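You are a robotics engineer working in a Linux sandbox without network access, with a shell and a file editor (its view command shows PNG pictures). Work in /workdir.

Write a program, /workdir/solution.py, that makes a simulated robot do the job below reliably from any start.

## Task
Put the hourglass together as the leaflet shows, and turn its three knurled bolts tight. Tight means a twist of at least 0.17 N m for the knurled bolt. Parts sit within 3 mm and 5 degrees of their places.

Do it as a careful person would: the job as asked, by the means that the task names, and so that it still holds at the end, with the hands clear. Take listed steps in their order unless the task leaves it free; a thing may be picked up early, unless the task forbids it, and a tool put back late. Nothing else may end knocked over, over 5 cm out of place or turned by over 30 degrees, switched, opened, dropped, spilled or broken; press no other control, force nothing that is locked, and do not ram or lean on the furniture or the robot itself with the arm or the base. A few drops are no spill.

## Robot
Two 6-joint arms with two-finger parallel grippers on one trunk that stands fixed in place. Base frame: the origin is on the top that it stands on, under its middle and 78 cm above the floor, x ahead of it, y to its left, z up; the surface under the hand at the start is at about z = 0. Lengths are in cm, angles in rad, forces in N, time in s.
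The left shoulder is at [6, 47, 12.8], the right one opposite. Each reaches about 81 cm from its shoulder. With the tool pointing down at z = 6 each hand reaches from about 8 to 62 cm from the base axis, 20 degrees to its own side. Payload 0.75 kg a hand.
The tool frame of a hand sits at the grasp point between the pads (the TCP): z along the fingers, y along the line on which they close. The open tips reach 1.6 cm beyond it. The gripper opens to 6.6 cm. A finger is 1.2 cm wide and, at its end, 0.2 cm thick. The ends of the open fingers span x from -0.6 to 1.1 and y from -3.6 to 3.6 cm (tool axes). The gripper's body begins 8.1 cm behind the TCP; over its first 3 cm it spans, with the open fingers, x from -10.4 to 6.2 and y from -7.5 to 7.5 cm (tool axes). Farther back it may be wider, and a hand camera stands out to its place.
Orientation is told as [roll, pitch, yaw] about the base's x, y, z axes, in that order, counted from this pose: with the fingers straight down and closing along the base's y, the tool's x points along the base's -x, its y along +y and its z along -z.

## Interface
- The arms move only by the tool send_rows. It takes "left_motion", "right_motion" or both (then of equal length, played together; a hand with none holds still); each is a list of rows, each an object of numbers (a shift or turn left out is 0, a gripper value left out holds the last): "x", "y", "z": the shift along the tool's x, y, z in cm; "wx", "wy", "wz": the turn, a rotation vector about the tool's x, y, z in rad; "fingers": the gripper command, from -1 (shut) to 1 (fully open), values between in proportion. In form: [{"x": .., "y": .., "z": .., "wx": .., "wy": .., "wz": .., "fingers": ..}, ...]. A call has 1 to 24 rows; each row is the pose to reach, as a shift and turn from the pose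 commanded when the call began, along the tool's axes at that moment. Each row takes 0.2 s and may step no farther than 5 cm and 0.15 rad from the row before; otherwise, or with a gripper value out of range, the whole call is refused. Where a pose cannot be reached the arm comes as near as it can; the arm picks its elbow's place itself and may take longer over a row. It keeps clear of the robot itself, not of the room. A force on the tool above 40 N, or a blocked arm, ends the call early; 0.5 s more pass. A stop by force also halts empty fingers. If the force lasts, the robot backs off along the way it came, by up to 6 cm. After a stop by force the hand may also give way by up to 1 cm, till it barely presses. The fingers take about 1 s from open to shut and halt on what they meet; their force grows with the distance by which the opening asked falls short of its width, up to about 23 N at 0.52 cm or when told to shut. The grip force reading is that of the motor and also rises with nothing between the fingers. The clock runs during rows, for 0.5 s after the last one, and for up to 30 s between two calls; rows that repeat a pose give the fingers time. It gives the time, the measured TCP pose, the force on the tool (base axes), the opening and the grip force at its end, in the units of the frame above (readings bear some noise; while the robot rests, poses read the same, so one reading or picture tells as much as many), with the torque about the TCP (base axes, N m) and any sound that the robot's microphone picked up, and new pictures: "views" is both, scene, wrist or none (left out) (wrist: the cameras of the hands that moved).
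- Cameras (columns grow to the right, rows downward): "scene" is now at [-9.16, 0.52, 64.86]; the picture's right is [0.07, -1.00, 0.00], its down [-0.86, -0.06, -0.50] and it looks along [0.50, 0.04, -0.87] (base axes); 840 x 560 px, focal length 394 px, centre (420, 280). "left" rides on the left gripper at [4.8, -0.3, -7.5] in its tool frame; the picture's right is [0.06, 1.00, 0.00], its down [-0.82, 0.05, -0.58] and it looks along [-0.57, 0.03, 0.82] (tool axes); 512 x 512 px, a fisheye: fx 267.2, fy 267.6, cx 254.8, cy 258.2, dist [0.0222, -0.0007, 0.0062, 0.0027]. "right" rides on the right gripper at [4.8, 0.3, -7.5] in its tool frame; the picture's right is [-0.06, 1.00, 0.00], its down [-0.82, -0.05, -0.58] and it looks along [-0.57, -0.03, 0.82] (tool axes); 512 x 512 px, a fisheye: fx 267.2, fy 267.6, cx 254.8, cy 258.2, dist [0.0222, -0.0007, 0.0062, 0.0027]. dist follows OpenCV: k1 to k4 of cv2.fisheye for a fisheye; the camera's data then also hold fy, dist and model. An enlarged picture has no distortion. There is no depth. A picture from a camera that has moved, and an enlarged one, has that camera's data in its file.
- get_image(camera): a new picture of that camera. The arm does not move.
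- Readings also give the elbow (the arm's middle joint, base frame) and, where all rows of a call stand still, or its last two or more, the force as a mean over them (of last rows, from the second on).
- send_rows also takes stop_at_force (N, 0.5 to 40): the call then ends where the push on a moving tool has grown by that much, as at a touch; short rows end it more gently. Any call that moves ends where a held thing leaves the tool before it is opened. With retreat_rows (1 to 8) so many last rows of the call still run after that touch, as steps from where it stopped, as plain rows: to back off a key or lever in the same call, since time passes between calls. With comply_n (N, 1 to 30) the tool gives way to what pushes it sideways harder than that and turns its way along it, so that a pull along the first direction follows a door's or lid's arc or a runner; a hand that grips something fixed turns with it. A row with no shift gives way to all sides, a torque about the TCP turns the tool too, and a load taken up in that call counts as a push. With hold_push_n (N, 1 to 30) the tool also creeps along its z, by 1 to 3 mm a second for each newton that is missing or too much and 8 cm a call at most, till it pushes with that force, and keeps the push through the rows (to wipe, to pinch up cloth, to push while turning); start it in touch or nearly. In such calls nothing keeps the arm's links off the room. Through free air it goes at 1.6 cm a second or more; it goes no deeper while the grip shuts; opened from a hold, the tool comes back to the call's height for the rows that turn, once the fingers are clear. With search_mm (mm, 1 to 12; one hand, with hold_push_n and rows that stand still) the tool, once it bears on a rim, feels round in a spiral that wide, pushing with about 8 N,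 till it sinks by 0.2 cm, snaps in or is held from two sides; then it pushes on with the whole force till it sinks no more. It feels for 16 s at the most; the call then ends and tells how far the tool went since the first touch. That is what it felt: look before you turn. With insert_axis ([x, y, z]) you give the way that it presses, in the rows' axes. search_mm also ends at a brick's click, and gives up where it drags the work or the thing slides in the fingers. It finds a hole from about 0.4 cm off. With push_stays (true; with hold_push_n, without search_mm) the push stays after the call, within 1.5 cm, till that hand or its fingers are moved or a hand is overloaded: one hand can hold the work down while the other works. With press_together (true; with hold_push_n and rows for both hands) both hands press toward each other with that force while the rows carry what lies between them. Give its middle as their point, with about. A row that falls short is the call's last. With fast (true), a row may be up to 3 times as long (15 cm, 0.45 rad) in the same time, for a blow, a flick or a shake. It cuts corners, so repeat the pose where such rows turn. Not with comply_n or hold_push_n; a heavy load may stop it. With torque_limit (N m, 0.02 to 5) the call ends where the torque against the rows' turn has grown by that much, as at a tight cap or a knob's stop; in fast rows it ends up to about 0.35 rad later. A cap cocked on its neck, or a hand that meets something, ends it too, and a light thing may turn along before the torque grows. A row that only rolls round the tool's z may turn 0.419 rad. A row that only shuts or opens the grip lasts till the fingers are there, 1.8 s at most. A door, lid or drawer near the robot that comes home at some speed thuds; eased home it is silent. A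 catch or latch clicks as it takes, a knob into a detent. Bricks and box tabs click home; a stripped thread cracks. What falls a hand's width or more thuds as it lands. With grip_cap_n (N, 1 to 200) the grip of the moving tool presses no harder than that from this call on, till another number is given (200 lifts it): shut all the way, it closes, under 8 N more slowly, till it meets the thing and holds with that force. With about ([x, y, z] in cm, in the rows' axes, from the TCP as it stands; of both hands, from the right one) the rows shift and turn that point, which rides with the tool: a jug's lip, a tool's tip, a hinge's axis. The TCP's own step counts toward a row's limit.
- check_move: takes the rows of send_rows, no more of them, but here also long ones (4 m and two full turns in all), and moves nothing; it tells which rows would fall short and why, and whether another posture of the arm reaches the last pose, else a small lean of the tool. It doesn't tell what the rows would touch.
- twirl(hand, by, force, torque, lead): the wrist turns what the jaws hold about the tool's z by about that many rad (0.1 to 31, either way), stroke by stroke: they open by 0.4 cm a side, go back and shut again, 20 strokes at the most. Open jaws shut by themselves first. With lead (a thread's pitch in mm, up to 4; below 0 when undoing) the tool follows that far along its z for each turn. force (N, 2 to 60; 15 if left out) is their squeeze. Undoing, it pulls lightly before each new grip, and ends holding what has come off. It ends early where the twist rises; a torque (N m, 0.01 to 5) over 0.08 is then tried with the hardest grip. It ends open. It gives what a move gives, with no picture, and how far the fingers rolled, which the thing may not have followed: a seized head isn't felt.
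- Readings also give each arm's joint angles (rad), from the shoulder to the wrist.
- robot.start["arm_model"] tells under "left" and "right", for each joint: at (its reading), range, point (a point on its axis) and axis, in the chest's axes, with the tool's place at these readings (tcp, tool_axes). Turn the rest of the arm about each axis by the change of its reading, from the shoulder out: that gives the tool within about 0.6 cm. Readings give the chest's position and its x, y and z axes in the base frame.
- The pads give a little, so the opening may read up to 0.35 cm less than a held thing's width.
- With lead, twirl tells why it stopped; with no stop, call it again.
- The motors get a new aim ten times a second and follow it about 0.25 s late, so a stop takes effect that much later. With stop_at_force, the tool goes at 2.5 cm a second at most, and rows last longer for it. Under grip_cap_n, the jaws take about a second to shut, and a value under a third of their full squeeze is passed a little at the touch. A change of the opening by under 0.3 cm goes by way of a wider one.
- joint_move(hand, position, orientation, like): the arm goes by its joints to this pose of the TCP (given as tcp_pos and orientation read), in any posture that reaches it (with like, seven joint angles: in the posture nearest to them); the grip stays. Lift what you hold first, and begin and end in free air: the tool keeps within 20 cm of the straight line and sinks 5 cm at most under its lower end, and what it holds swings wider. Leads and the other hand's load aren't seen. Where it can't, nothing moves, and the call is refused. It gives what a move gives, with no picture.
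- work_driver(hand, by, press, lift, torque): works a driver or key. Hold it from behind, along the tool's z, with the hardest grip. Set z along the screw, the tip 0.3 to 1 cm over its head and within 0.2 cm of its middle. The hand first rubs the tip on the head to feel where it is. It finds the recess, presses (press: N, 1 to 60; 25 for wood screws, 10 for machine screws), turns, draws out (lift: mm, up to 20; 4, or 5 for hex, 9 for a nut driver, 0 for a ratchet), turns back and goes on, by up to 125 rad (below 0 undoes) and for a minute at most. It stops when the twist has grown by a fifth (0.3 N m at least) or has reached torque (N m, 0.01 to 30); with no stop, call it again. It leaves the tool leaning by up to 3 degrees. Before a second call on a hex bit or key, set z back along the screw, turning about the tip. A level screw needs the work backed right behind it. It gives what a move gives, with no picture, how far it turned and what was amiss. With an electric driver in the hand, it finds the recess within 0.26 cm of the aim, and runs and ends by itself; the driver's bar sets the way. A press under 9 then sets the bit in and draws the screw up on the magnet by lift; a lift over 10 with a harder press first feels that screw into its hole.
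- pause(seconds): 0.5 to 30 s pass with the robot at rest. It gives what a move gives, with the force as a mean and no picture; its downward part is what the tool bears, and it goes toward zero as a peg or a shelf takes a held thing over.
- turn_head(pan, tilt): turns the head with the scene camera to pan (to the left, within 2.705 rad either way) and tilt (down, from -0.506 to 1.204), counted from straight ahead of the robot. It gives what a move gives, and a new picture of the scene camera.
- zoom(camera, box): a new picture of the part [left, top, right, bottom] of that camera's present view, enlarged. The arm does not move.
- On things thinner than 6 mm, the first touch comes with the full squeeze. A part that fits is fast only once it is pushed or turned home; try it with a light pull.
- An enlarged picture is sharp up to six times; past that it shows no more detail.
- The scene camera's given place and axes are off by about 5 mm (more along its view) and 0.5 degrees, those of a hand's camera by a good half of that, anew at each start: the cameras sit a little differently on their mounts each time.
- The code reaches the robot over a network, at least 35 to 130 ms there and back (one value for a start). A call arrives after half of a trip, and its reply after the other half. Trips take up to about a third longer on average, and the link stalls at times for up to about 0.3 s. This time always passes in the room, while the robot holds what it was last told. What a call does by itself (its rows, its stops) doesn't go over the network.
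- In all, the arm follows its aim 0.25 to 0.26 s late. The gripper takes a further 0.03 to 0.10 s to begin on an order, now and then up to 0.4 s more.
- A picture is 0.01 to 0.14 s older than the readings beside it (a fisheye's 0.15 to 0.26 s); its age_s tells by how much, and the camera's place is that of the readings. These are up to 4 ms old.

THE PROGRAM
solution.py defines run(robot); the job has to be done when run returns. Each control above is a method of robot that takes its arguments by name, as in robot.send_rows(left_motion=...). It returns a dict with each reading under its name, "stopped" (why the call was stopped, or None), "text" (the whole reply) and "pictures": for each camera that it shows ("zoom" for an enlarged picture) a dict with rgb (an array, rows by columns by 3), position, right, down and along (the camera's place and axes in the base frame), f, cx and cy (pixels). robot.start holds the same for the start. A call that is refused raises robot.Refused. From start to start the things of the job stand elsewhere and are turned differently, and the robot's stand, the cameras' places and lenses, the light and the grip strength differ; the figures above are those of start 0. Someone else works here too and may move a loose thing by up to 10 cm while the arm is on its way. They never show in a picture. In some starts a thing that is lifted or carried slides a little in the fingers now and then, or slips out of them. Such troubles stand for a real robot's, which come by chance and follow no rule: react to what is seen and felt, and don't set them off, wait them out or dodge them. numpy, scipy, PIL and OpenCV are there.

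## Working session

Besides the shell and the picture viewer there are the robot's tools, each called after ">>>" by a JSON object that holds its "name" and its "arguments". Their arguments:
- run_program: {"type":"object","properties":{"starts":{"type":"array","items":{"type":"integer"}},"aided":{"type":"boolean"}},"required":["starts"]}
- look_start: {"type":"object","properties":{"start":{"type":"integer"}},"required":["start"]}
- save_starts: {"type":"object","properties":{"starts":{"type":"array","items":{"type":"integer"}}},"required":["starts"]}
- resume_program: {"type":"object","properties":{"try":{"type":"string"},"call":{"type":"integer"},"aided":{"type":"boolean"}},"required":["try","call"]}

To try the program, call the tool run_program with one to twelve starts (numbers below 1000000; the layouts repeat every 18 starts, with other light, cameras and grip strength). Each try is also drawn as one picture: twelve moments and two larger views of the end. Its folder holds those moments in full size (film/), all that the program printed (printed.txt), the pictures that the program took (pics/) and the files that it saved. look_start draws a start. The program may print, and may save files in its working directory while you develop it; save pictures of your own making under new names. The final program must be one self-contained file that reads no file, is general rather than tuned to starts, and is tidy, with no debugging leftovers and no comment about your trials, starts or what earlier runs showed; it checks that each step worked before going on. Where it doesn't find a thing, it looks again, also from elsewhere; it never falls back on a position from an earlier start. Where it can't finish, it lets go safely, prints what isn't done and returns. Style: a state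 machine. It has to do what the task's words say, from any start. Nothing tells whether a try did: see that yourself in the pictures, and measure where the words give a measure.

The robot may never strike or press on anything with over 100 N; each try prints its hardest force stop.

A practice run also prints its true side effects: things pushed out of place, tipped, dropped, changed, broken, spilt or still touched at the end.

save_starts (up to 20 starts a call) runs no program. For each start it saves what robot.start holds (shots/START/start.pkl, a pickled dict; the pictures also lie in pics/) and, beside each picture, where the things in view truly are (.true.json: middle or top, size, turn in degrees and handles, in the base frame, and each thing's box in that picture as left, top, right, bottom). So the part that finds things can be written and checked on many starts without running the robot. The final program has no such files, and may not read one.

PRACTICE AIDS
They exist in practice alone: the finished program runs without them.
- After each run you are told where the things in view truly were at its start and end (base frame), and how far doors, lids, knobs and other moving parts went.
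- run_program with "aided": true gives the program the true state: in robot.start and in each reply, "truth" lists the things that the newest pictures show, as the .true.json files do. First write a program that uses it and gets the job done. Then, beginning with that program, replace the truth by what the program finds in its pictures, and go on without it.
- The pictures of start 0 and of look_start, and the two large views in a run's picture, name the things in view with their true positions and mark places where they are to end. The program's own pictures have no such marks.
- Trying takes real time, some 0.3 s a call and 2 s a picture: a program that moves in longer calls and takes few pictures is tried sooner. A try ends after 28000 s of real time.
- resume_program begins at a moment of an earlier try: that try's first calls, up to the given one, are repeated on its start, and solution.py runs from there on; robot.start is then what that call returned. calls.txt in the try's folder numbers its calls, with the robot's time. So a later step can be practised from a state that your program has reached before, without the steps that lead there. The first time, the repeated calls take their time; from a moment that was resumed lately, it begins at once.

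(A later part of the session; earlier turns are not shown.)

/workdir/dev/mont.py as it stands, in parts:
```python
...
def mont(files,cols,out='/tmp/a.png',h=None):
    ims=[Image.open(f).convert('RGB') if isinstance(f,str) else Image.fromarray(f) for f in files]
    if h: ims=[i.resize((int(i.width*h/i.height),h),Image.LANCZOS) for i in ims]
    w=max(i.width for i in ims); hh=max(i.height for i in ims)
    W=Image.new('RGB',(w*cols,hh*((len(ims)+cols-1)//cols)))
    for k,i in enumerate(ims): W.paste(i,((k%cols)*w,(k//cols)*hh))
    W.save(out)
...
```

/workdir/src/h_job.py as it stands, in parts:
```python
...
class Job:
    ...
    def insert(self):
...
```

>>> {"name": "run_program", "arguments": {"starts": [0,8], "aided": true}}

```text
start 0: the program ran to its end; ended at 225 s after 180 calls; force stops 0; side effects: none; picture: runs/007_start0/film.png
truly, at the start (base frame, cm): hourglass base middle [28.3, -5.4, 1.3], turned -87.0 degrees; dark cork ring middle [8.9, 7.6, 0.9], turned -57.0 degrees; dark cork ring middle [38.9, 26.8, 0.9], turned -47.0 degrees; sand glass middle [16.8, 27.3, 5.6], turned -3.0 degrees; walnut pillar middle [28.7, 18.1, 8.2], turned -86.0 degrees; walnut pillar middle [34.6, 18.5, 8.2], turned -86.0 degrees; walnut pillar middle [40.6, 18.9, 8.2], turned -86.0 degrees; three-armed top plate middle [45.0, -10.7, 0.6], turned -49.0 degrees; knurled bolt middle [21.6, -27.3, 8.5], turned -74.0 degrees; knurled bolt middle [27.3, -25.7, 8.5], turned -74.0 degrees; knurled bolt middle [33.1, -24.1, 8.5], turned -74.0 degrees; bolt block middle [27.2, -25.7, 2.0], turned -74.0 degrees; peg board middle [34.9, 14.5, 2.0], turned -86.0 degrees; rolled green yoga mat middle [52.5, -38.8, 6.1], its own corners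 [[83.0, -35.7, 5.6], [22.0, -35.7, 5.5], [22.0, -50.2, 6.1], [83.0, -50.2, 6.2]], 11% lying open; leaflet middle [67.4, -4.1, 13.3], turned -82.0 degrees
truly, at the end (base frame, cm): hourglass base middle [28.3, -5.4, 1.3], turned -87.0 degrees; dark cork ring middle [28.3, -5.5, 2.6], turned -37.0 degrees; dark cork ring middle [28.4, -5.5, 13.3], turned -72.0 degrees; sand glass middle [28.3, -5.5, 8.0], turned 0.0 degrees; walnut pillar middle [32.9, -5.3, 8.4], turned -40.0 degrees; walnut pillar middle [34.6, 18.5, 8.2], turned -86.0 degrees; walnut pillar middle [40.6, 18.9, 8.2], turned -86.0 degrees; three-armed top plate middle [45.0, -10.7, 0.6], turned -49.0 degrees; knurled bolt middle [21.6, -27.3, 8.5], turned -74.0 degrees; knurled bolt middle [27.3, -25.7, 8.5], turned -74.0 degrees; knurled bolt middle [33.1, -24.1, 8.5], turned -74.0 degrees; bolt block middle [27.2, -25.7, 2.0], turned -74.0 degrees; peg board middle [34.9, 14.5, 2.0], turned -86.0 degrees; rolled green yoga mat middle [52.5, -38.8, 6.1], its own corners [[83.0, -35.7, 5.6], [22.0, -35.7, 5.5], [22.0, -50.2, 6.1], [83.0, -50.2, 6.2]], 11% lying open; leaflet middle [67.4, -4.1, 13.3], turned -82.0 degrees
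Traceback (most recent call last):
  File "solution.py", line 1568, in run
    else: _run(robot)
          ~~~~^^^^^^^
  File "solution.py", line 1465, in run
    Job(robot).run()
    ~~~~~~~~~~~~~~^^
  File "solution.py", line 1298, in run
    self.state = getattr(self, self.state)()
                 ~~~~~~~~~~~~~~~~~~~~~~~~~^^
  File "solution.py", line 1548, in g
    try: r = f(self)
             ~^^^^^^
  File "solution.py", line 1458, in release
    arm.glide(shifted(arm.at(), UP * (part.kind.shape.height - part.kind.grip.point[2] + 2)), pace=0.8)
    ~~~~~~~~~^^^^^^^^^^^^^^^^^^^^^^^^^^^^^^^^^^^^^^^^^^^^^^^^^^^^^^^^^^^^^^^^^^^^^^^^^^^^^^^^^^^^^^^^^^
  File "solution.py", line 900, in glide
    raise Trouble(f"the {self.side} arm cannot reach")
<run_path>.Trouble: the left arm cannot reach

calls 180 clock 224.6 cpu 18

start 8: the program ran to its end; ended at 68 s after 38 calls; force stops 0; side effects: hourglass ring0 is still touched; picture: runs/007_start8/film.png
truly, at the start (base frame, cm): hourglass base middle [28.6, -1.1, 1.3], turned -87.0 degrees; dark cork ring middle [15.6, 20.4, 0.9], turned -53.0 degrees; dark cork ring middle [30.3, 29.4, 0.9], turned 88.0 degrees; sand glass middle [16.4, -2.7, 5.6], turned -83.0 degrees; walnut pillar middle [25.4, 20.7, 8.2], turned -95.0 degrees; walnut pillar middle [31.4, 20.2, 8.2], turned -95.0 degrees; walnut pillar middle [37.4, 19.7, 8.2], turned -95.0 degrees; three-armed top plate middle [48.4, 0.5, 0.6], turned -16.0 degrees; knurled bolt middle [19.6, -17.0, 8.5], turned -78.0 degrees; knurled bolt middle [25.5, -15.7, 8.5], turned -78.0 degrees; knurled bolt middle [31.4, -14.5, 8.5], turned -78.0 degrees; bolt block middle [25.4, -15.6, 2.0], turned -78.0 degrees; peg board middle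 [31.1, 16.2, 2.0], turned -95.0 degrees; hand towel middle [54.1, 52.0, 0.3], its own corners [[29.7, 66.5, 0.4], [29.5, 38.8, 0.4], [77.7, 38.1, 0.4], [77.9, 65.7, 0.3]], 100% lying open; rolled green yoga mat middle [52.5, -33.8, 6.1], its own corners [[83.0, -30.7, 5.6], [22.0, -30.7, 5.5], [22.0, -45.2, 6.1], [83.0, -45.2, 6.2]], 11% lying open; leaflet middle [68.5, 1.2, 13.3], turned -91.0 degrees
truly, at the end (base frame, cm): hourglass base middle [28.6, -1.1, 1.3], turned -87.0 degrees; dark cork ring middle [15.9, 20.3, 2.8], turned -52.0 degrees; dark cork ring middle [30.3, 29.4, 0.9], turned 88.0 degrees; sand glass middle [16.4, -2.7, 5.6], turned -83.0 degrees; walnut pillar middle [25.4, 20.7, 8.2], turned -95.0 degrees; walnut pillar middle [31.4, 20.2, 8.2], turned -95.0 degrees; walnut pillar middle [37.4, 19.7, 8.2], turned -95.0 degrees; three-armed top plate middle [48.4, 0.5, 0.6], turned -16.0 degrees; knurled bolt middle [19.6, -17.0, 8.5], turned -78.0 degrees; knurled bolt middle [25.5, -15.7, 8.5], turned -78.0 degrees; knurled bolt middle [31.4, -14.5, 8.5], turned -78.0 degrees; peg board middle [31.1, 16.2, 2.0], turned -95.0 degrees; rolled green yoga mat middle [52.5, -33.8, 6.1], its own corners [[83.0, -30.7, 5.6], [22.0, -30.7, 5.5], [22.0, -45.2, 6.1], [83.0, -45.2, 6.2]], 11% lying open; bolt block middle [25.4, -15.6, 2.0], turned -78.0 degrees; flaxseed eye pillow middle [27.6, -57.5, 1.2]; cork yoga block middle [47.0, -60.0, 3.8], turned -2.0 degrees
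Traceback (most recent call last):
  File "solution.py", line 1568, in run
    else: _run(robot)
          ~~~~^^^^^^^
  File "solution.py", line 1465, in run
    Job(robot).run()
    ~~~~~~~~~~~~~~^^
  File "solution.py", line 1298, in run
    self.state = getattr(self, self.state)()
                 ~~~~~~~~~~~~~~~~~~~~~~~~~^^
  File "solution.py", line 1548, in g
    try: r = f(self)
             ~^^^^^^
  File "solution.py", line 1401, in carry
    raise Trouble(f"no way to set down the {part.kind.name}")
<run_path>.Trouble: no way to set down the cork ring

calls 38 clock 68.0 cpu 3
```

```bash
cd /workdir; wc -l src/*; grep -v "see . base" runs/007_start0/log.txt | sed -n '14,135p' | cut -c1-175
```

```text
  110 src/a_head.py
  161 src/b_shapes.py
  229 src/c_fit.py
   71 src/c_kinds.py
  118 src/d_belief.py
  224 src/e_arm.py
  189 src/f_world.py
  172 src/g_plan.py
  191 src/h_job.py
 1465 total
[30 60s]   move r n=19 tip [ 15.11 -30.17  25.2 ] err [-0.21 -0.26  0.49] dq [ 23. -26.  -0. -20.   1.  27.] F [1.2 0.6 2.2] gap 6.6 0.1
[32 62s]   move r n=9 tip [ 28.05 -35.28  25.28] err [ 0.19  0.03 -0.18] dq [-10.  12.  -4.   9.   2.  -9.] F [-2.2 -0.6 -2. ] gap 6.6 0.0
[32 62s] STATE survey step 0 cpu 2  
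[32 62s]   part base 1 [28.1 -5.3  1.3]
[32 62s]   part top plate 1 [ 43.6 -11.    0.6]
[32 62s]   part pillar 1 [28.3 18.   8.2]
[32 62s]   part pillar 2 [40.4 19.3  8.2]
[32 62s]   part pillar 3 [34.3 18.7  8.2]
[32 62s]   part knurled bolt 1 [ 33.  -24.    8.5]
[32 62s]   part knurled bolt 2 [ 21.4 -27.3   8.5]
[32 62s]   part knurled bolt 3 [ 27.3 -25.6   8.5]
[32 62s]   part sand glass 1 [16.  27.   5.6]
[32 62s]   part cork ring 1 [8.6 8.  0.8]
[32 62s]   part cork ring 2 [38.6 26.4  0.8]
[32 62s] STATE choose step 0 cpu 3  
[32 62s]   grasp left cork ring 1 tool z [ 0.08 -0.29 -0.96] q [ 1.5   0.15  2.13 -0.03  0.58  0.31]
[32 62s] STATE approach step 0 cpu 3 left cork ring 1
[33 70s]   move l n=21 tip [8.77 7.57 4.05] err [ 0.17 -0.43 -0.3 ] dq [ -4.  19. -14.  -1.  -3.   0.] F [-0.2  2.1  0.6] gap 5.8 0.0
[34 70s]   see l cork ring 1: True n 114 sup 0.85 sur 0.9 dbt 11.0 off [ 0.36 -0.08  0.06] [-0.002 -0.    -0.001]
[35 71s]   move l n=2 tip [9.22 8.09 2.39] err [ 0.3   0.13 -0.17] dq [ -7.   3.   1.  -1.   2. -12.] F [ 0.6 -0.2  1.4] gap 5.8 0.1
[36 72s]   move l n=1 tip [8.97 7.84 2.78] err [ 0.05 -0.12  0.22] dq [-5. -3. -4. 13.  2. -8.] F [ 0.  -0.3 -3.3] gap 5.8 0.1
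[37 74s]   move l n=1 tip [8.86 8.01 2.57] err [-0.05  0.05  0.01] dq [ 2. -2.  3. -1. -1.  8.] F [-0.1  0.3  2.3] gap 5.8 0.1
[38 74s]   see l cork ring 1: True n 112 sup 0.85 sur 0.7 dbt 1.9 off [ 0.03 -0.01  0.03] [-0.003  0.001  0.   ]
[39 75s]   move l n=2 tip [8.82 7.94 1.02] err [-0.12 -0.02 -0.04] dq [ 1.  2. -1.  7.  1. -2.] F [-0.1 -0.6  1.6] gap 5.8 0.0
[40 75s]   see l cork ring 1: True n 110 sup 0.79 sur 0.6 dbt 1.6 off [-0.   -0.02  0.03] [-0.002  0.001 -0.   ]
[41 76s]   move l n=1 tip [9.05 8.04 1.11] err [0.12 0.09 0.04] dq [-2. -4.  5. -4. -3. -2.] F [-0.5 -4.2 -1. ] gap 5.8 0.0
[42 78s]   move l n=1 tip [8.77 7.91 1.12] err [-0.16 -0.04  0.05] dq [ 6.  0. -2. -7.  4. 10.] F [0.8 3.  0.8] gap 5.8 0.1
[43 79s]   move l n=1 tip [8.76 7.89 1.07] err [-0.17 -0.06  0.  ] dq [ 5.  1. -2. -0.  2. -5.] F [-0.9 -0.4  1.7] gap 5.8 0.1
[43 79s] STATE grip step 0 cpu 4 left cork ring 1
[44 80s]   fingers l 0.00 -> 4.03 f 23.3 shift [ 0.   -0.01 -0.01]
[45 82s]   move l n=3 tip [8.87 7.99 2.46] err [ 0.11  0.11 -0.11] dq [-3.  0.  4.  0. -2. -4.] F [-0.1 -0.8 -2.9] gap 4.03 23.2
[46 82s]   see l cork ring 1: True n 85 sup 0.78 sur 1.0 dbt 4.3 off [-0.05 -0.11 -0.04] [-0.02  -0.003  0.   ]
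[46 82s] STATE carry step 0 cpu 4 left cork ring 1
[47 86s]   move l n=13 tip [27.79 -5.18  5.15] err [-0.13  0.18 -0.23] dq [-2. -2. 11.  9. -4. -3.] F [-2.   4.6  0.5] gap 4.03 23.1
[49 93s]   move r n=26 tip [ 39.42 -12.23  12.32] err [ 0.11 -0.21 -0.54] dq [-3.  4.  9. -9. -7. -8.] F [-5.7 -2.9 -0.4] gap 6.6 0.0
[49 93s] STATE align step 0 cpu 4 left cork ring 1
[50 93s]   see l cork ring 1: True n 85 sup 0.68 sur 0.4 dbt 1.1 off [0.   0.   0.02] [0.002 0.002 0.   ]
[51 93s]   see r cork ring 1: False n 70 sup 0.07 sur 0.5 dbt 1.5 off [-0.    0.01  0.02] [ 0.002  0.    -0.   ]
[51 93s]   MISS [-0.154 -0.039  2.212] lean [ 0.007 -0.001]  [True, False]
[52 95s]   move l n=2 tip [28.26 -5.1   4.32] err [ 0.05  0.08 -0.06] dq [ 1. -1.  5. -6. -3.  3.] F [ 0.1 -0.5  2.1] gap 4.03 23.1
[53 95s]   see l cork ring 1: True n 85 sup 0.73 sur 0.4 dbt 0.9 off [0.01 0.   0.01] [-0.     0.002  0.   ]
[54 95s]   see r cork ring 1: False n 71 sup 0.07 sur 0.2 dbt 1.3 off [0. 0. 0.] [0.    0.001 0.   ]
[54 95s]   MISS [0.06  0.105 1.45 ] lean [-0.004 -0.001]  [True, False]
[55 97s]   move l n=2 tip [28.27 -5.05  3.6 ] err [ 0.03  0.14 -0.23] dq [-0.  3.  2. -4.  2.  1.] F [-0.3  1.7  1.2] gap 4.03 22.6
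[56 97s]   see l cork ring 1: True n 85 sup 0.67 sur 0.3 dbt 0.8 off [ 0.01 -0.    0.  ] [ 0.002  0.    -0.   ]
[57 97s]   see r cork ring 1: False n 63 sup 0.12 sur 0.8 dbt 1.3 off [ 0.01 -0.01 -0.03] [-0.001 -0.     0.   ]
[57 97s]   MISS [0.044 0.142 0.699] lean [ 0.001 -0.009]  [True, False]
[58 98s]   move l n=1 tip [28.33 -5.25  3.81] err [ 0.08 -0.06 -0.03] dq [-2.  5. -8.  3.  5. -2.] F [-0.6  0.4 -1.9] gap 4.03 23.2
[59 98s]   see l cork ring 1: True n 85 sup 0.80 sur 0.1 dbt 0.8 off [-0.  0.  0.] [ 0.001  0.    -0.   ]
[60 98s]   see r cork ring 1: False n 71 sup 0.10 sur 0.4 dbt 1.3 off [ 0.01  0.   -0.01] [-0.001 -0.001  0.   ]
[60 98s]   MISS [ 0.058 -0.075  0.919] lean [ 0.004 -0.002]  [True, False]
[61 100s]   move l n=1 tip [28.31 -5.33  3.9 ] err [ 0.05 -0.14  0.06] dq [ 2.  4. -9. -7.  4.  6.] F [ 0.6  0.  -1.2] gap 4.03 23.0
[62 100s]   see l cork ring 1: True n 85 sup 0.75 sur 0.1 dbt 0.8 off [-0. -0.  0.] [-0.  0. -0.]
[63 100s]   see r cork ring 1: False n 71 sup 0.11 sur 0.4 dbt 1.3 off [0.01 0.01 0.01] [-0.  0.  0.]
[63 100s]   MISS [ 0.061 -0.149  1.026] lean [-0.004 -0.   ]  [True, False]
[64 102s]   move l n=1 tip [28.33 -5.36  3.96] err [ 0.05 -0.17  0.12] dq [ 2.  3. -9. -7.  4.  4.] F [ 0.8 -2.8 -0.1] gap 4.03 23.2
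[65 102s]   see l cork ring 1: True n 85 sup 0.75 sur 0.2 dbt 0.8 off [-0. -0.  0.] [ 0.001 -0.    -0.   ]
[66 102s]   see r cork ring 1: False n 70 sup 0.09 sur 0.1 dbt 1.2 off [-0.    0.    0.01] [0. 0. 0.]
[66 102s]   MISS [ 0.061 -0.178  1.083] lean [-0.004 -0.   ]  [True, False]
[66 102s] STATE insert step 0 cpu 6 left cork ring 1
[67 104s]   move l n=4 tip [28.38 -5.34  3.03] err [ 0.1  -0.17  0.29] dq [ -3.  -7.   5.   6. -13.  -9.] F [ 0.3 -2.4  5. ] gap 4.02 23.1
[68 104s]   see l cork ring 1: True n 63 sup 0.60 sur 1.8 dbt 0.8 off [-0.    0.03 -0.04] [ 0.005 -0.    -0.   ]
[69 104s]   see r cork ring 1: False n 36 sup 0.06 sur 0.1 dbt 1.3 off [-0.  0.  0.] [0.    0.001 0.   ]
[69 104s]   MISS [ 0.081 -0.13   0.128] lean [0.001 0.009]  [True, False]
[69 104s] STATE release step 0 cpu 6 left cork ring 1
[70 106s]   fingers l 5.40 -> 5.45 f 0.2 shift [-0.04  0.09 -0.24]
[71 108s]   move l n=5 tip [28.28 -5.19  5.13] err [-0.05  0.03 -0.47] dq [-1.  7.  2.  4. -3. -3.] F [ 0.7 -0.4 -1.9] gap 5.45 0.0
[72 108s]   see l cork ring 1: True n 66 sup 0.98 sur 3.1 dbt 2.9 off [-0.02  0.17 -0.27] [0.012 0.002 0.   ]
[73 108s]   see r cork ring 1: True n 62 sup 0.95 sur 0.7 dbt 1.4 off [-0.    0.01  0.01] [-0.003 -0.004  0.   ]
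[73 108s]   MISS [ 0.012  0.034 -0.114] lean [0.001 0.   ]  [True, True]
[73 108s] STATE choose step 1 cpu 6 left cork ring 1
[73 108s]   grasp left sand glass 1 tool z [ 0.15 -0.26 -0.96] q [ 1.09 -0.61  2.52  0.07  0.95  0.07]
[73 108s] STATE approach step 1 cpu 7 left sand glass 1
[74 113s]   move l n=18 tip [16.09 27.02 14.49] err [ 0.12 -0.01  0.64] dq [ -5. -25.  -2.   1.  -3.  -4.] F [ 0.8 -2.8  0.8] gap 4.24 0.0
[75 113s]   see l sand glass 1: True n 242 sup 0.89 sur 3.1 dbt 8.2 off [1.   0.75 0.57] [-0.002  0.004  0.   ]
[76 115s]   move l n=3 tip [17.1  27.79 12.53] err [ 0.12  0.02 -0.  ] dq [ -9.   1.  -0.   5.  -2. -14.] F [-1.1  0.8  2.3] gap 4.24 0.0
[77 115s]   see l sand glass 1: True n 245 sup 0.83 sur 0.9 dbt 1.3 off [ 0.03  0.02 -0.01] [0.002 0.001 0.   ]
[78 116s]   move l n=2 tip [16.96 27.81 10.96] err [-0.04  0.02  0.1 ] dq [ 2. -2. -3. -1.  6.  3.] F [0.3 0.6 2.3] gap 4.24 0.0
[79 116s]   see l sand glass 1: True n 229 sup 0.79 sur 0.9 dbt 1.2 off [-0.01 -0.02 -0.03] [0.    0.002 0.   ]
[80 118s]   move l n=1 tip [16.95 27.69 10.8 ] err [-0.04 -0.09 -0.04] dq [ 6.  4. -1. -3. -1.  7.] F [-0.1  0.6  0.6] gap 4.24 0.0
[81 119s]   move l n=1 tip [16.88 27.84 11.17] err [-0.11  0.07  0.33] dq [ -1. -23.   5.   4.   0.  -4.] F [ 0.7 -2.3  0.8] gap 4.24 0.0
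[82 120s]   move l n=1 tip [17.08 27.93 10.79] err [ 0.08  0.16 -0.05] dq [ 0. -4.  4. -9. -1.  9.] F [-0.5  1.4 -1.2] gap 4.24 0.1
[82 120s] STATE grip step 1 cpu 7 left sand glass 1
[83 122s]   fingers l 0.00 -> 2.27 f 22.8 shift [-0.   -0.03  0.04]
[84 123s]   move l n=4 tip [17.21 27.91 13.35] err [0.14 0.01 0.32] dq [  1. -13.  -1.  -7.  -2.   5.] F [ 1.3 -1.  -4. ] gap 2.27 22.9
[85 123s]   see l sand glass 1: True n 206 sup 0.80 sur 1.1 dbt 4.1 off [ 0.03 -0.02 -0.02] [-0.009  0.019  0.   ]
[85 123s] STATE carry step 1 cpu 7 left sand glass 1
[86 129s]   move l n=20 tip [27.88 -5.29 15.3 ] err [-0.4  -0.29 -0.41] dq [10. 12. -9. -4.  5. 12.] F [-2.4  5.7 -2.1] gap 2.27 22.9
[87 130s]   move r n=3 tip [ 36.7  -10.01   9.62] err [ 0.06  0.04 -0.46] dq [ 0.  7.  2. -2. -8.  4.] F [1.2 1.  1. ] gap 6.6 0.0
[87 130s] STATE align step 1 cpu 8 left sand glass 1
[88 130s]   see l sand glass 1: True n 207 sup 0.88 sur 0.7 dbt 1.4 off [0.02 0.   0.01] [-0.    -0.004  0.   ]
[89 130s]   see r sand glass 1: True n 267 sup 0.71 sur 1.2 dbt 0.8 off [ 0.   -0.03 -0.04] [-0. -0.  0.]
[89 130s]   MISS [-0.306 -0.287  2.486] lean [-0.002 -0.004]  [True, True]
[90 132s]   move l n=3 tip [28.25 -4.98 13.74] err [-0.01  0.01 -0.98] dq [  1.  11.  12.  -3. -11.  -3.] F [ 2.4 -6.6  0.9] gap 2.27 23.0
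[91 132s]   see l sand glass 1: True n 208 sup 0.87 sur 0.3 dbt 1.4 off [-0.    0.    0.01] [-0.    -0.001  0.   ]
[92 132s]   see r sand glass 1: True n 265 sup 0.72 sur 1.3 dbt 0.8 off [ 0.   -0.01 -0.04] [-0.001 -0.    -0.   ]
[92 132s]   MISS [-0.018  0.148  0.908] lean [ 0.002 -0.012]  [True, True]
[93 134s]   move l n=1 tip [28.29 -4.92 13.75] err [ 0.02  0.07 -0.43] dq [-1.  8. -2.  2.  6. -3.] F [ 2.2 -5.2  0. ] gap 2.27 23.1
[94 134s]   see l sand glass 1: True n 208 sup 0.87 sur 0.2 dbt 1.4 off [0.   0.   0.01] [-0.    -0.001  0.   ]
[95 134s]   see r sand glass 1: True n 267 sup 0.73 sur 1.1 dbt 0.8 off [ 0.   -0.01 -0.04] [-0.001 -0.    -0.   ]
[95 134s]   MISS [-0.012  0.152  0.915] lean [ 0.005 -0.009]  [True, True]
[96 136s]   move l n=1 tip [28.21 -4.97 13.82] err [-0.06  0.02 -0.37] dq [ 2.  7. -0. -2.  3. -0.] F [ 1.1 -4.4 -1.3] gap 2.27 23.2
[97 136s]   see l sand glass 1: True n 208 sup 0.85 sur 0.3 dbt 1.4 off [-0.    0.01  0.01] [ 0.001 -0.     0.   ]
[98 136s]   see r sand glass 1: True n 270 sup 0.70 sur 1.2 dbt 0.8 off [ 0.   -0.02 -0.03] [-0.002 -0.     0.   ]
[98 136s]   MISS [-0.089  0.114  0.958] lean [ 0.003 -0.009]  [True, True]
[99 137s]   move l n=1 tip [28.43 -4.92 14.16] err [ 0.15  0.08 -0.04] dq [-5. -0.  2.  6. -1. -6.] F [ 0.2 -3.8 -0.9] gap 2.27 23.2
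[100 137s]   see l sand glass 1: True n 208 sup 0.84 sur 0.2 dbt 1.4 off [0. 0. 0.] [ 0. -0.  0.]
[101 137s]   see r sand glass 1: True n 264 sup 0.73 sur 0.9 dbt 0.8 off [-0.01 -0.02  0.  ] [-0.    -0.001  0.   ]
[101 137s]   MISS [0.132 0.066 1.338] lean [0.004 0.001]  [True, True]
[102 139s]   move l n=1 tip [28.35 -5.02 14.24] err [ 0.07 -0.02  0.05] dq [-1. -2.  2. -1. -4. -0.] F [-0.9  1.3 -0.6] gap 2.27 23.1
[103 139s]   see l sand glass 1: True n 208 sup 0.87 sur 0.2 dbt 1.3 off [0.   0.01 0.  ] [ 0.001 -0.     0.   ]
[104 139s]   see r sand glass 1: True n 265 sup 0.76 sur 0.8 dbt 0.8 off [-0.   -0.02 -0.01] [-0.001 -0.     0.   ]
[104 139s]   MISS [ 0.107 -0.044  1.403] lean [-0.001  0.002]  [True, True]
[104 139s] STATE insert step 1 cpu 10 left sand glass 1
[105 142s]   move l n=5 tip [28.31 -5.1  12.85] err [ 0.04 -0.1   0.15] dq [ 1. -2. -0. -3. -5.  3.] F [ 1.1 -1.2  4.3] gap 2.27 23.1
[106 142s]   see l sand glass 1: True n 207 sup 0.71 sur 0.9 dbt 1.3 off [-0.    0.02 -0.01] [-0.    -0.002 -0.   ]
[107 142s]   see r sand glass 1: True n 228 sup 0.77 sur 1.0 dbt 0.8 off [ 0.01  0.01 -0.02] [ 0.002 -0.001 -0.   ]
[107 142s]   MISS [ 0.13  -0.129 -0.001] lean [-0.005  0.004]  [True, True]
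[107 142s] STATE release step 1 cpu 10 left sand glass 1
[108 144s]   fingers l 3.58 -> 3.58 f 0.0 shift [ 0.    0.03 -0.07]
[109 146s]   move l n=5 tip [28.33 -5.08 15.72] err [-0.   -0.03 -0.02] dq [ 2. -0.  1. -4. -2.  8.] F [ 0.4  0.  -1.9] gap 3.58 0.0
[110 146s]   see l sand glass 1: True n 239 sup 0.79 sur 2.0 dbt 5.6 off [-0.07  0.12  0.09] [ 0.005  0.009 -0.   ]
```

```bash
cd /workdir; cat > dev/ov.py <<'E'
import sys,glob; sys.path.insert(0,'/workdir/dev'); from mont import mont
d=glob.glob(f'/workdir/runs/{sys.argv[1]}')[0]
fs=[(glob.glob(f'{d}/ov/{int(a):04d}*.jpg')+glob.glob(f'{d}/pics/{int(a):03d}*.png'))[0] if a.isdigit() else glob.glob(f'{d}/pics/{int(a[1:]):03d}*.png')[0] for a in sys.argv[3:]]
mont(fs,int(sys.argv[2]),h=512)
E
grep "see" runs/007_start0/log.txt | tail -12 | cut -c1-120; python3 dev/ov.py 007_start0 3 40 65 66 103 104 179
```

```text
[172 218s]   see l base 1: True n 113 sup 0.91 sur 0.5 dbt 1.4 off [-0.02 -0.   -0.01] [0.    0.001 0.   ]
[172 218s]   see l pillar 1: False n 71 sup 0.21 sur 0.3 dbt 1.3 off [-0.01  0.    0.01] [ 0.     0.001 -0.   ]
[173 218s]   see r base 1: True n 182 sup 0.86 sur 0.6 dbt 1.3 off [0.03 0.01 0.01] [-0.    -0.    -0.001]
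[173 218s]   see r pillar 1: True n 114 sup 0.92 sur 0.4 dbt 1.2 off [-0.    0.02 -0.  ] [ 0.002 -0.001  0.   ]
[175 220s]   see l base 1: True n 112 sup 0.91 sur 0.7 dbt 1.9 off [-0.02 -0.03  0.  ] [-0.001  0.    -0.001]
[175 220s]   see l pillar 1: False n 76 sup 0.17 sur 0.4 dbt 1.4 off [-0.   -0.    0.01] [-0.002  0.002 -0.   ]
[176 220s]   see r base 1: True n 177 sup 0.85 sur 0.6 dbt 1.3 off [-0.02 -0.02  0.  ] [-0.001  0.     0.   ]
[176 220s]   see r pillar 1: True n 104 sup 0.99 sur 0.3 dbt 1.2 off [ 0.    0.02 -0.  ] [ 0.002 -0.001  0.   ]
[178 223s]   see l base 1: True n 113 sup 0.92 sur 0.7 dbt 2.2 off [-0.05 -0.01 -0.02] [0.    0.001 0.   ]
[178 223s]   see l pillar 1: False n 85 sup 0.15 sur 0.7 dbt 1.4 off [-0.    0.01  0.02] [ 0.003  0.003 -0.   ]
[179 223s]   see r base 1: True n 164 sup 0.88 sur 0.4 dbt 1.3 off [ 0.01 -0.01 -0.  ] [-0.001 -0.    -0.   ]
[179 223s]   see r pillar 1: True n 102 sup 0.95 sur 0.8 dbt 1.2 off [-0.02  0.03 -0.  ] [0.004 0.003 0.   ]
```

View /tmp/a.png

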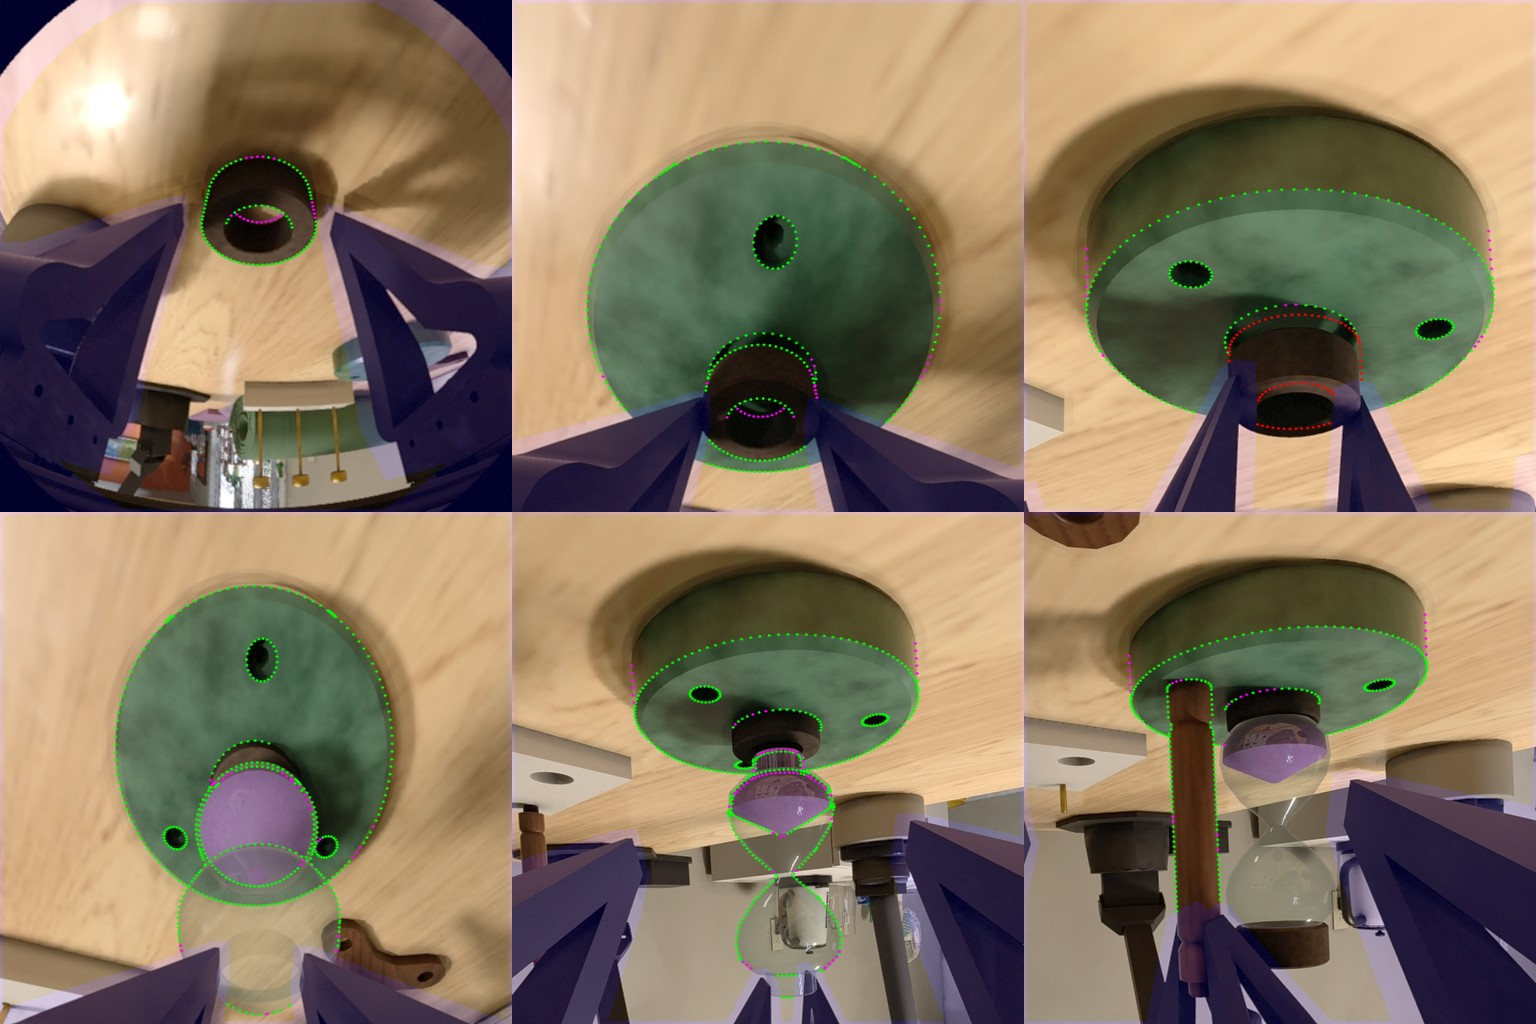

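```bash
cd /workdir; cat > /tmp/v.py <<'E'
import cv2,numpy as np,glob,sys
sys.path.insert(0,'/workdir/dev'); from mont import mont
def crop(n,x,y,h,ov=False,g=2.2):
    f=glob.glob(f'runs/007_start0/ov/{n:04d}*' if ov else f'runs/007_start0/pics/{n:03d}*.png')[0]
    im=cv2.imread(f)[...,::-1][max(y-h,0):y+h,max(x-h,0):x+h]; im=im if ov else (255*(im/255.)**(1/g)).astype(np.uint8)
    return cv2.resize(im,(512,512),interpolation=cv2.INTER_CUBIC)
mont([crop(40,258,215,75),crop(51,270,380,90),crop(73,270,350,90),crop(50,250,390,90),crop(175,256,256,256,True),crop(175,256,256,256)],3)
E
python3 /tmp/v.py; grep -A8 "STATE grip step 3" runs/007_start0/log.txt | cut -c1-150;  grep "MISS\|STATE rel" runs/007_start0/log.txt | tail -18 | cut -c1-150
```

```text
[159 201s] STATE grip step 3 cpu 16 left pillar 1
[160 202s]   fingers l 0.00 -> 1.65 f 23.1 shift [-0.01  0.01 -0.02]
[161 204s]   move l n=6 tip [28.69 18.37 15.34] err [-0.11  0.02  0.09] dq [ 6. -7.  5. -7. -4. 12.] F [ 0.8  0.  -2.7] gap 1.65 23.0
[162 204s]   see l pillar 1: True n 118 sup 0.88 sur 0.5 dbt 4.0 off [-0.   -0.01  0.05] [ 0.005  0.002 -0.   ]
[162 204s] STATE carry step 3 cpu 16 left pillar 1
[164 211s]   move l n=23 tip [32.91 -4.74 13.84] err [ 0.07  0.08 -0.45] dq [-2.  6.  4.  1. -0.  0.] F [-0.6  1.6 -0.5] gap 1.65 23.0
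[165 214s]   move r n=9 tip [ 39.29 -12.39   9.15] err [ 0.13 -0.19  0.08] dq [-5. -4.  5.  1. -2. -5.] F [1.4 0.  1.4] gap 6.6 0.0
[165 214s] STATE align step 3 cpu 17 left pillar 1
[166 214s]   see l base 1: True n 124 sup 0.86 sur 2.0 dbt 3.4 off [-0.11 -0.16 -0.08] [-0.002  0.001 -0.001]
[107 142s]   MISS [ 0.13  -0.129 -0.001] lean [-0.005  0.004]  [True, True]
[107 142s] STATE release step 1 cpu 10 left sand glass 1
[111 146s]   MISS [ 0.028 -0.019  0.009] lean [ 0.003 -0.   ]  [True, True]
[128 172s]   MISS [ 0.057 -0.134  2.359] lean [-0.002 -0.   ]  [True, False]
[131 174s]   MISS [ 0.094 -0.051  1.652] lean [ 0.    -0.003]  [True, False]
[134 176s]   MISS [0.064 0.036 1.312] lean [ 0.002 -0.003]  [True, False]
[137 178s]   MISS [-0.181  0.023  1.061] lean [ 0.007 -0.002]  [True, False]
[140 180s]   MISS [ 0.03  -0.129  1.429] lean [-0.002  0.004]  [True, False]
[143 182s]   MISS [-0.023 -0.085  1.371] lean [0.001 0.001]  [True, False]
[146 184s]   MISS [ 0.069 -0.121  0.198] lean [0.001 0.006]  [True, False]
[146 184s] STATE release step 2 cpu 15 left cork ring 2
[150 188s]   MISS [ 0.078 -0.086 -0.015] lean [-0.008  0.016]  [True, True]
[167 214s]   MISS [0.119 0.346 2.12 ] lean [ 0.001 -0.014]  [True, True]
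[170 216s]   MISS [-0.229  0.078  0.722] lean [ 0.015 -0.014]  [False, True]
[173 218s]   MISS [-0.035  0.066  0.841] lean [ 0.008 -0.012]  [False, True]
[176 220s]   MISS [-0.005  0.002  0.49 ] lean [ 0.006 -0.006]  [False, True]
[179 223s]   MISS [ 0.026 -0.049  0.014] lean [0.001 0.006]  [False, True]
[179 223s] STATE release step 3 cpu 18 left pillar 1Traceback (most recent call last):
  File "/tmp/v.py", line 7, in <module>
    mont([crop(40,258,215,75),crop(51,270,380,90),crop(73,270,350,90),crop(50,250,390,90),crop(175,256,256,256,True),crop(175,256,256,256)],3)
          ~~~~^^^^^^^^^^^^^^^
  File "/tmp/v.py", line 4, in crop
    f=glob.glob(f'runs/007_start0/ov/{n:04d}*' if ov else f'runs/007_start0/pics/{n:03d}*.png')[0]
      ~~~~~~~~~~~~~~~~~~~~~~~~~~~~~~~~~~~~~~~~~~~~~~~~~~~~~~~~~~~~~~~~~~~~~~~~~~~~~~~~~~~~~~~~~^^^
IndexError: list index out of range
```

View /tmp/a.png

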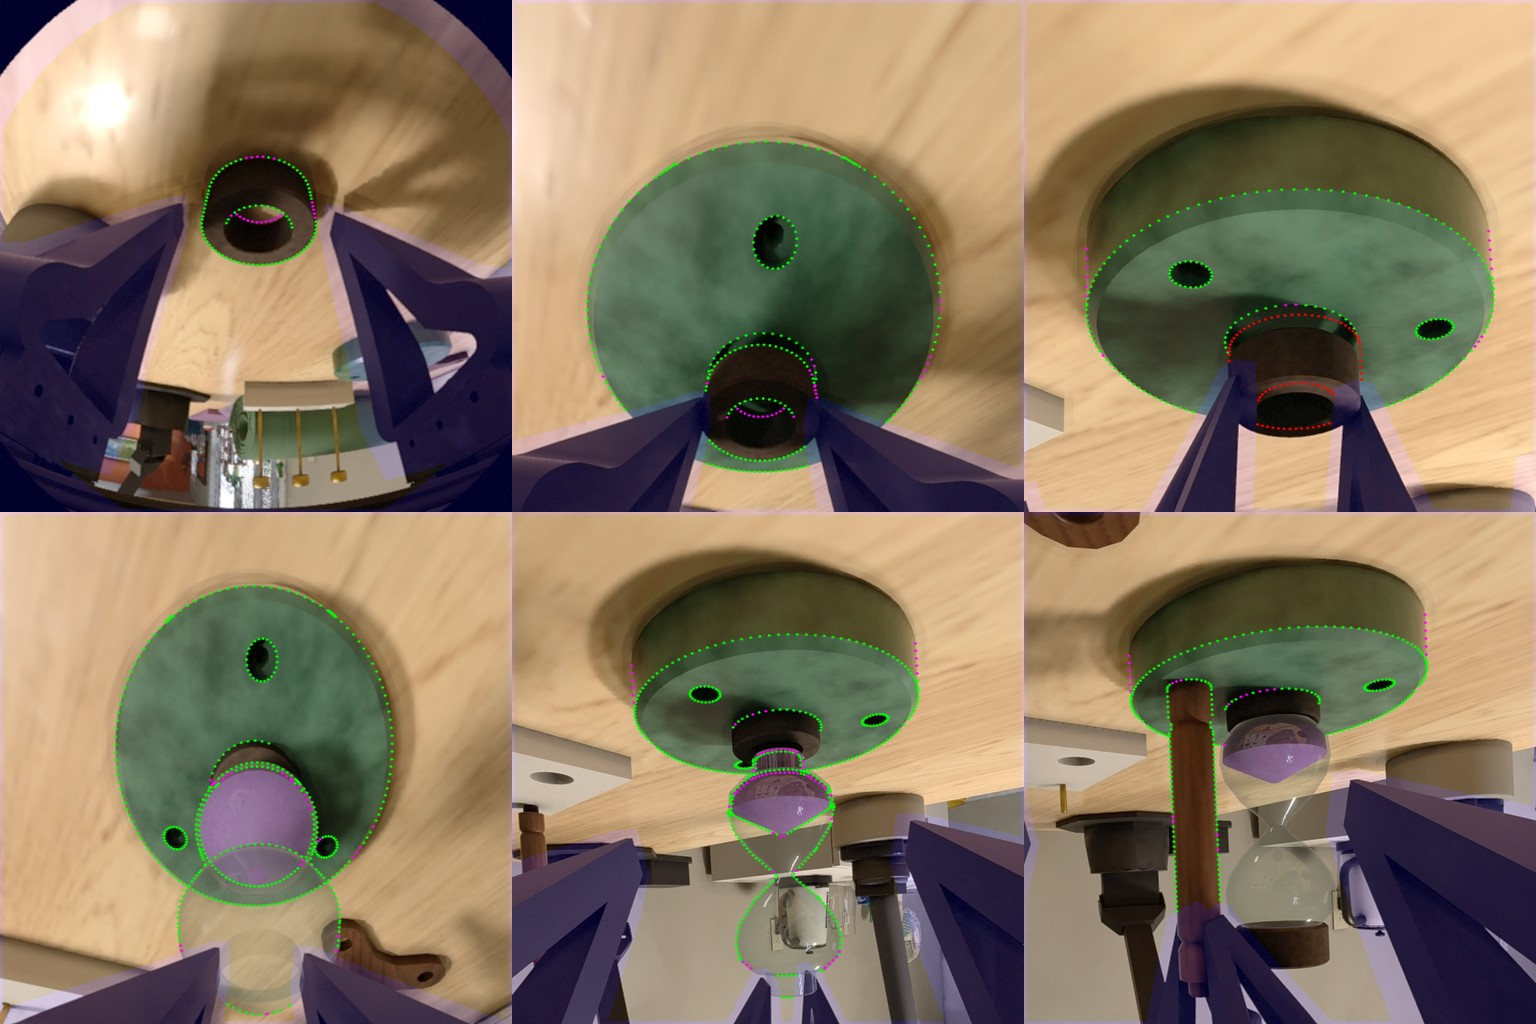

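```bash
cd /workdir; ls runs/007_start0/pics | grep png | tr '\n' ' '; ls runs/007_start0/ck | tr '\n' ' '; tail -3 runs/007_start0/calls.txt; df -h /workdir | tail -1
```

```text
000_left.png 000_right.png 000_scene.png 003_scene.png 004_scene.png 005_zoom.png 007_left.png 010_left.png 012_left.png 016_left.png 019_left.png 023_right.png 025_right.png 029_right.png 032_right.png 036_right.png 039_right.png 043_left.png 047_left.png 050_left.png 057_left.png 063_zoom.png 064_zoom.png 066_zoom.png 067_zoom.png 070_zoom.png 071_zoom.png 073_zoom.png 074_zoom.png 076_zoom.png 077_zoom.png 079_zoom.png 080_zoom.png 083_zoom.png 084_zoom.png 088_zoom.png 089_zoom.png 091_left.png 094_left.png 096_left.png 103_left.png 107_zoom.png 108_zoom.png 110_zoom.png 111_zoom.png 113_zoom.png 114_zoom.png 117_zoom.png 118_zoom.png 120_zoom.png 121_zoom.png 123_zoom.png 124_zoom.png 126_zoom.png 127_zoom.png 131_zoom.png 132_zoom.png 136_left.png 139_left.png 142_left.png 146_left.png 151_zoom.png 152_zoom.png 154_zoom.png 155_zoom.png 157_zoom.png 158_zoom.png 160_zoom.png 161_zoom.png 164_zoom.png 165_zoom.png 167_zoom.png 168_zoom.png 170_zoom.png 171_zoom.png 175_zoom.png 176_zoom.png 178_left.png 180_left.png 185_left.png 189_left.png 194_zoom.png 195_zoom.png 197_zoom.png 198_zoom.png 200_zoom.png 201_zoom.png 203_zoom.png 204_zoom.png 207_zoom.png 208_zoom.png 0032_choose.pkl 0032_survey.pkl 0043_grip.pkl 0046_carry.pkl 0049_align.pkl 0066_insert.pkl 0069_release.pkl 0073_choose.pkl 0082_grip.pkl 0085_carry.pkl 0087_align.pkl 0104_insert.pkl 0107_release.pkl 0111_choose.pkl 0120_grip.pkl 0123_carry.pkl 0126_align.pkl 0143_insert.pkl 0146_release.pkl 0150_choose.pkl 0159_grip.pkl 0162_carry.pkl 0165_align.pkl 0176_insert.pkl 0179_release.pkl 178 222.8 s zoom
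179 223.1 s zoom
180 224.6 s send_rows
/dev/vda        252G  2.0G   80G   3% /
```

```bash
cd /workdir; cat > /tmp/v.py <<'E'
import cv2,numpy as np,glob,sys
sys.path.insert(0,'/workdir/dev'); from mont import mont
def crop(n,x,y,h,ov=False,g=2.2):
    f=glob.glob(f'runs/007_start0/ov/{n:04d}*' if ov else f'runs/007_start0/pics/{n:03d}*.png')[0]
    im=cv2.imread(f)[...,::-1][max(y-h,0):y+h,max(x-h,0):x+h]; im=im if ov else (255*(im/255.)**(1/g)).astype(np.uint8)
    return cv2.resize(im,(512,512),interpolation=cv2.INTER_CUBIC)
mont([crop(50,258,215,75),crop(64,270,380,90),crop(89,270,350,90),crop(63,250,390,90),crop(175,256,256,256,True),crop(152,256,380,130)],3)
E
python3 /tmp/v.py
```

```text
(no output)
```

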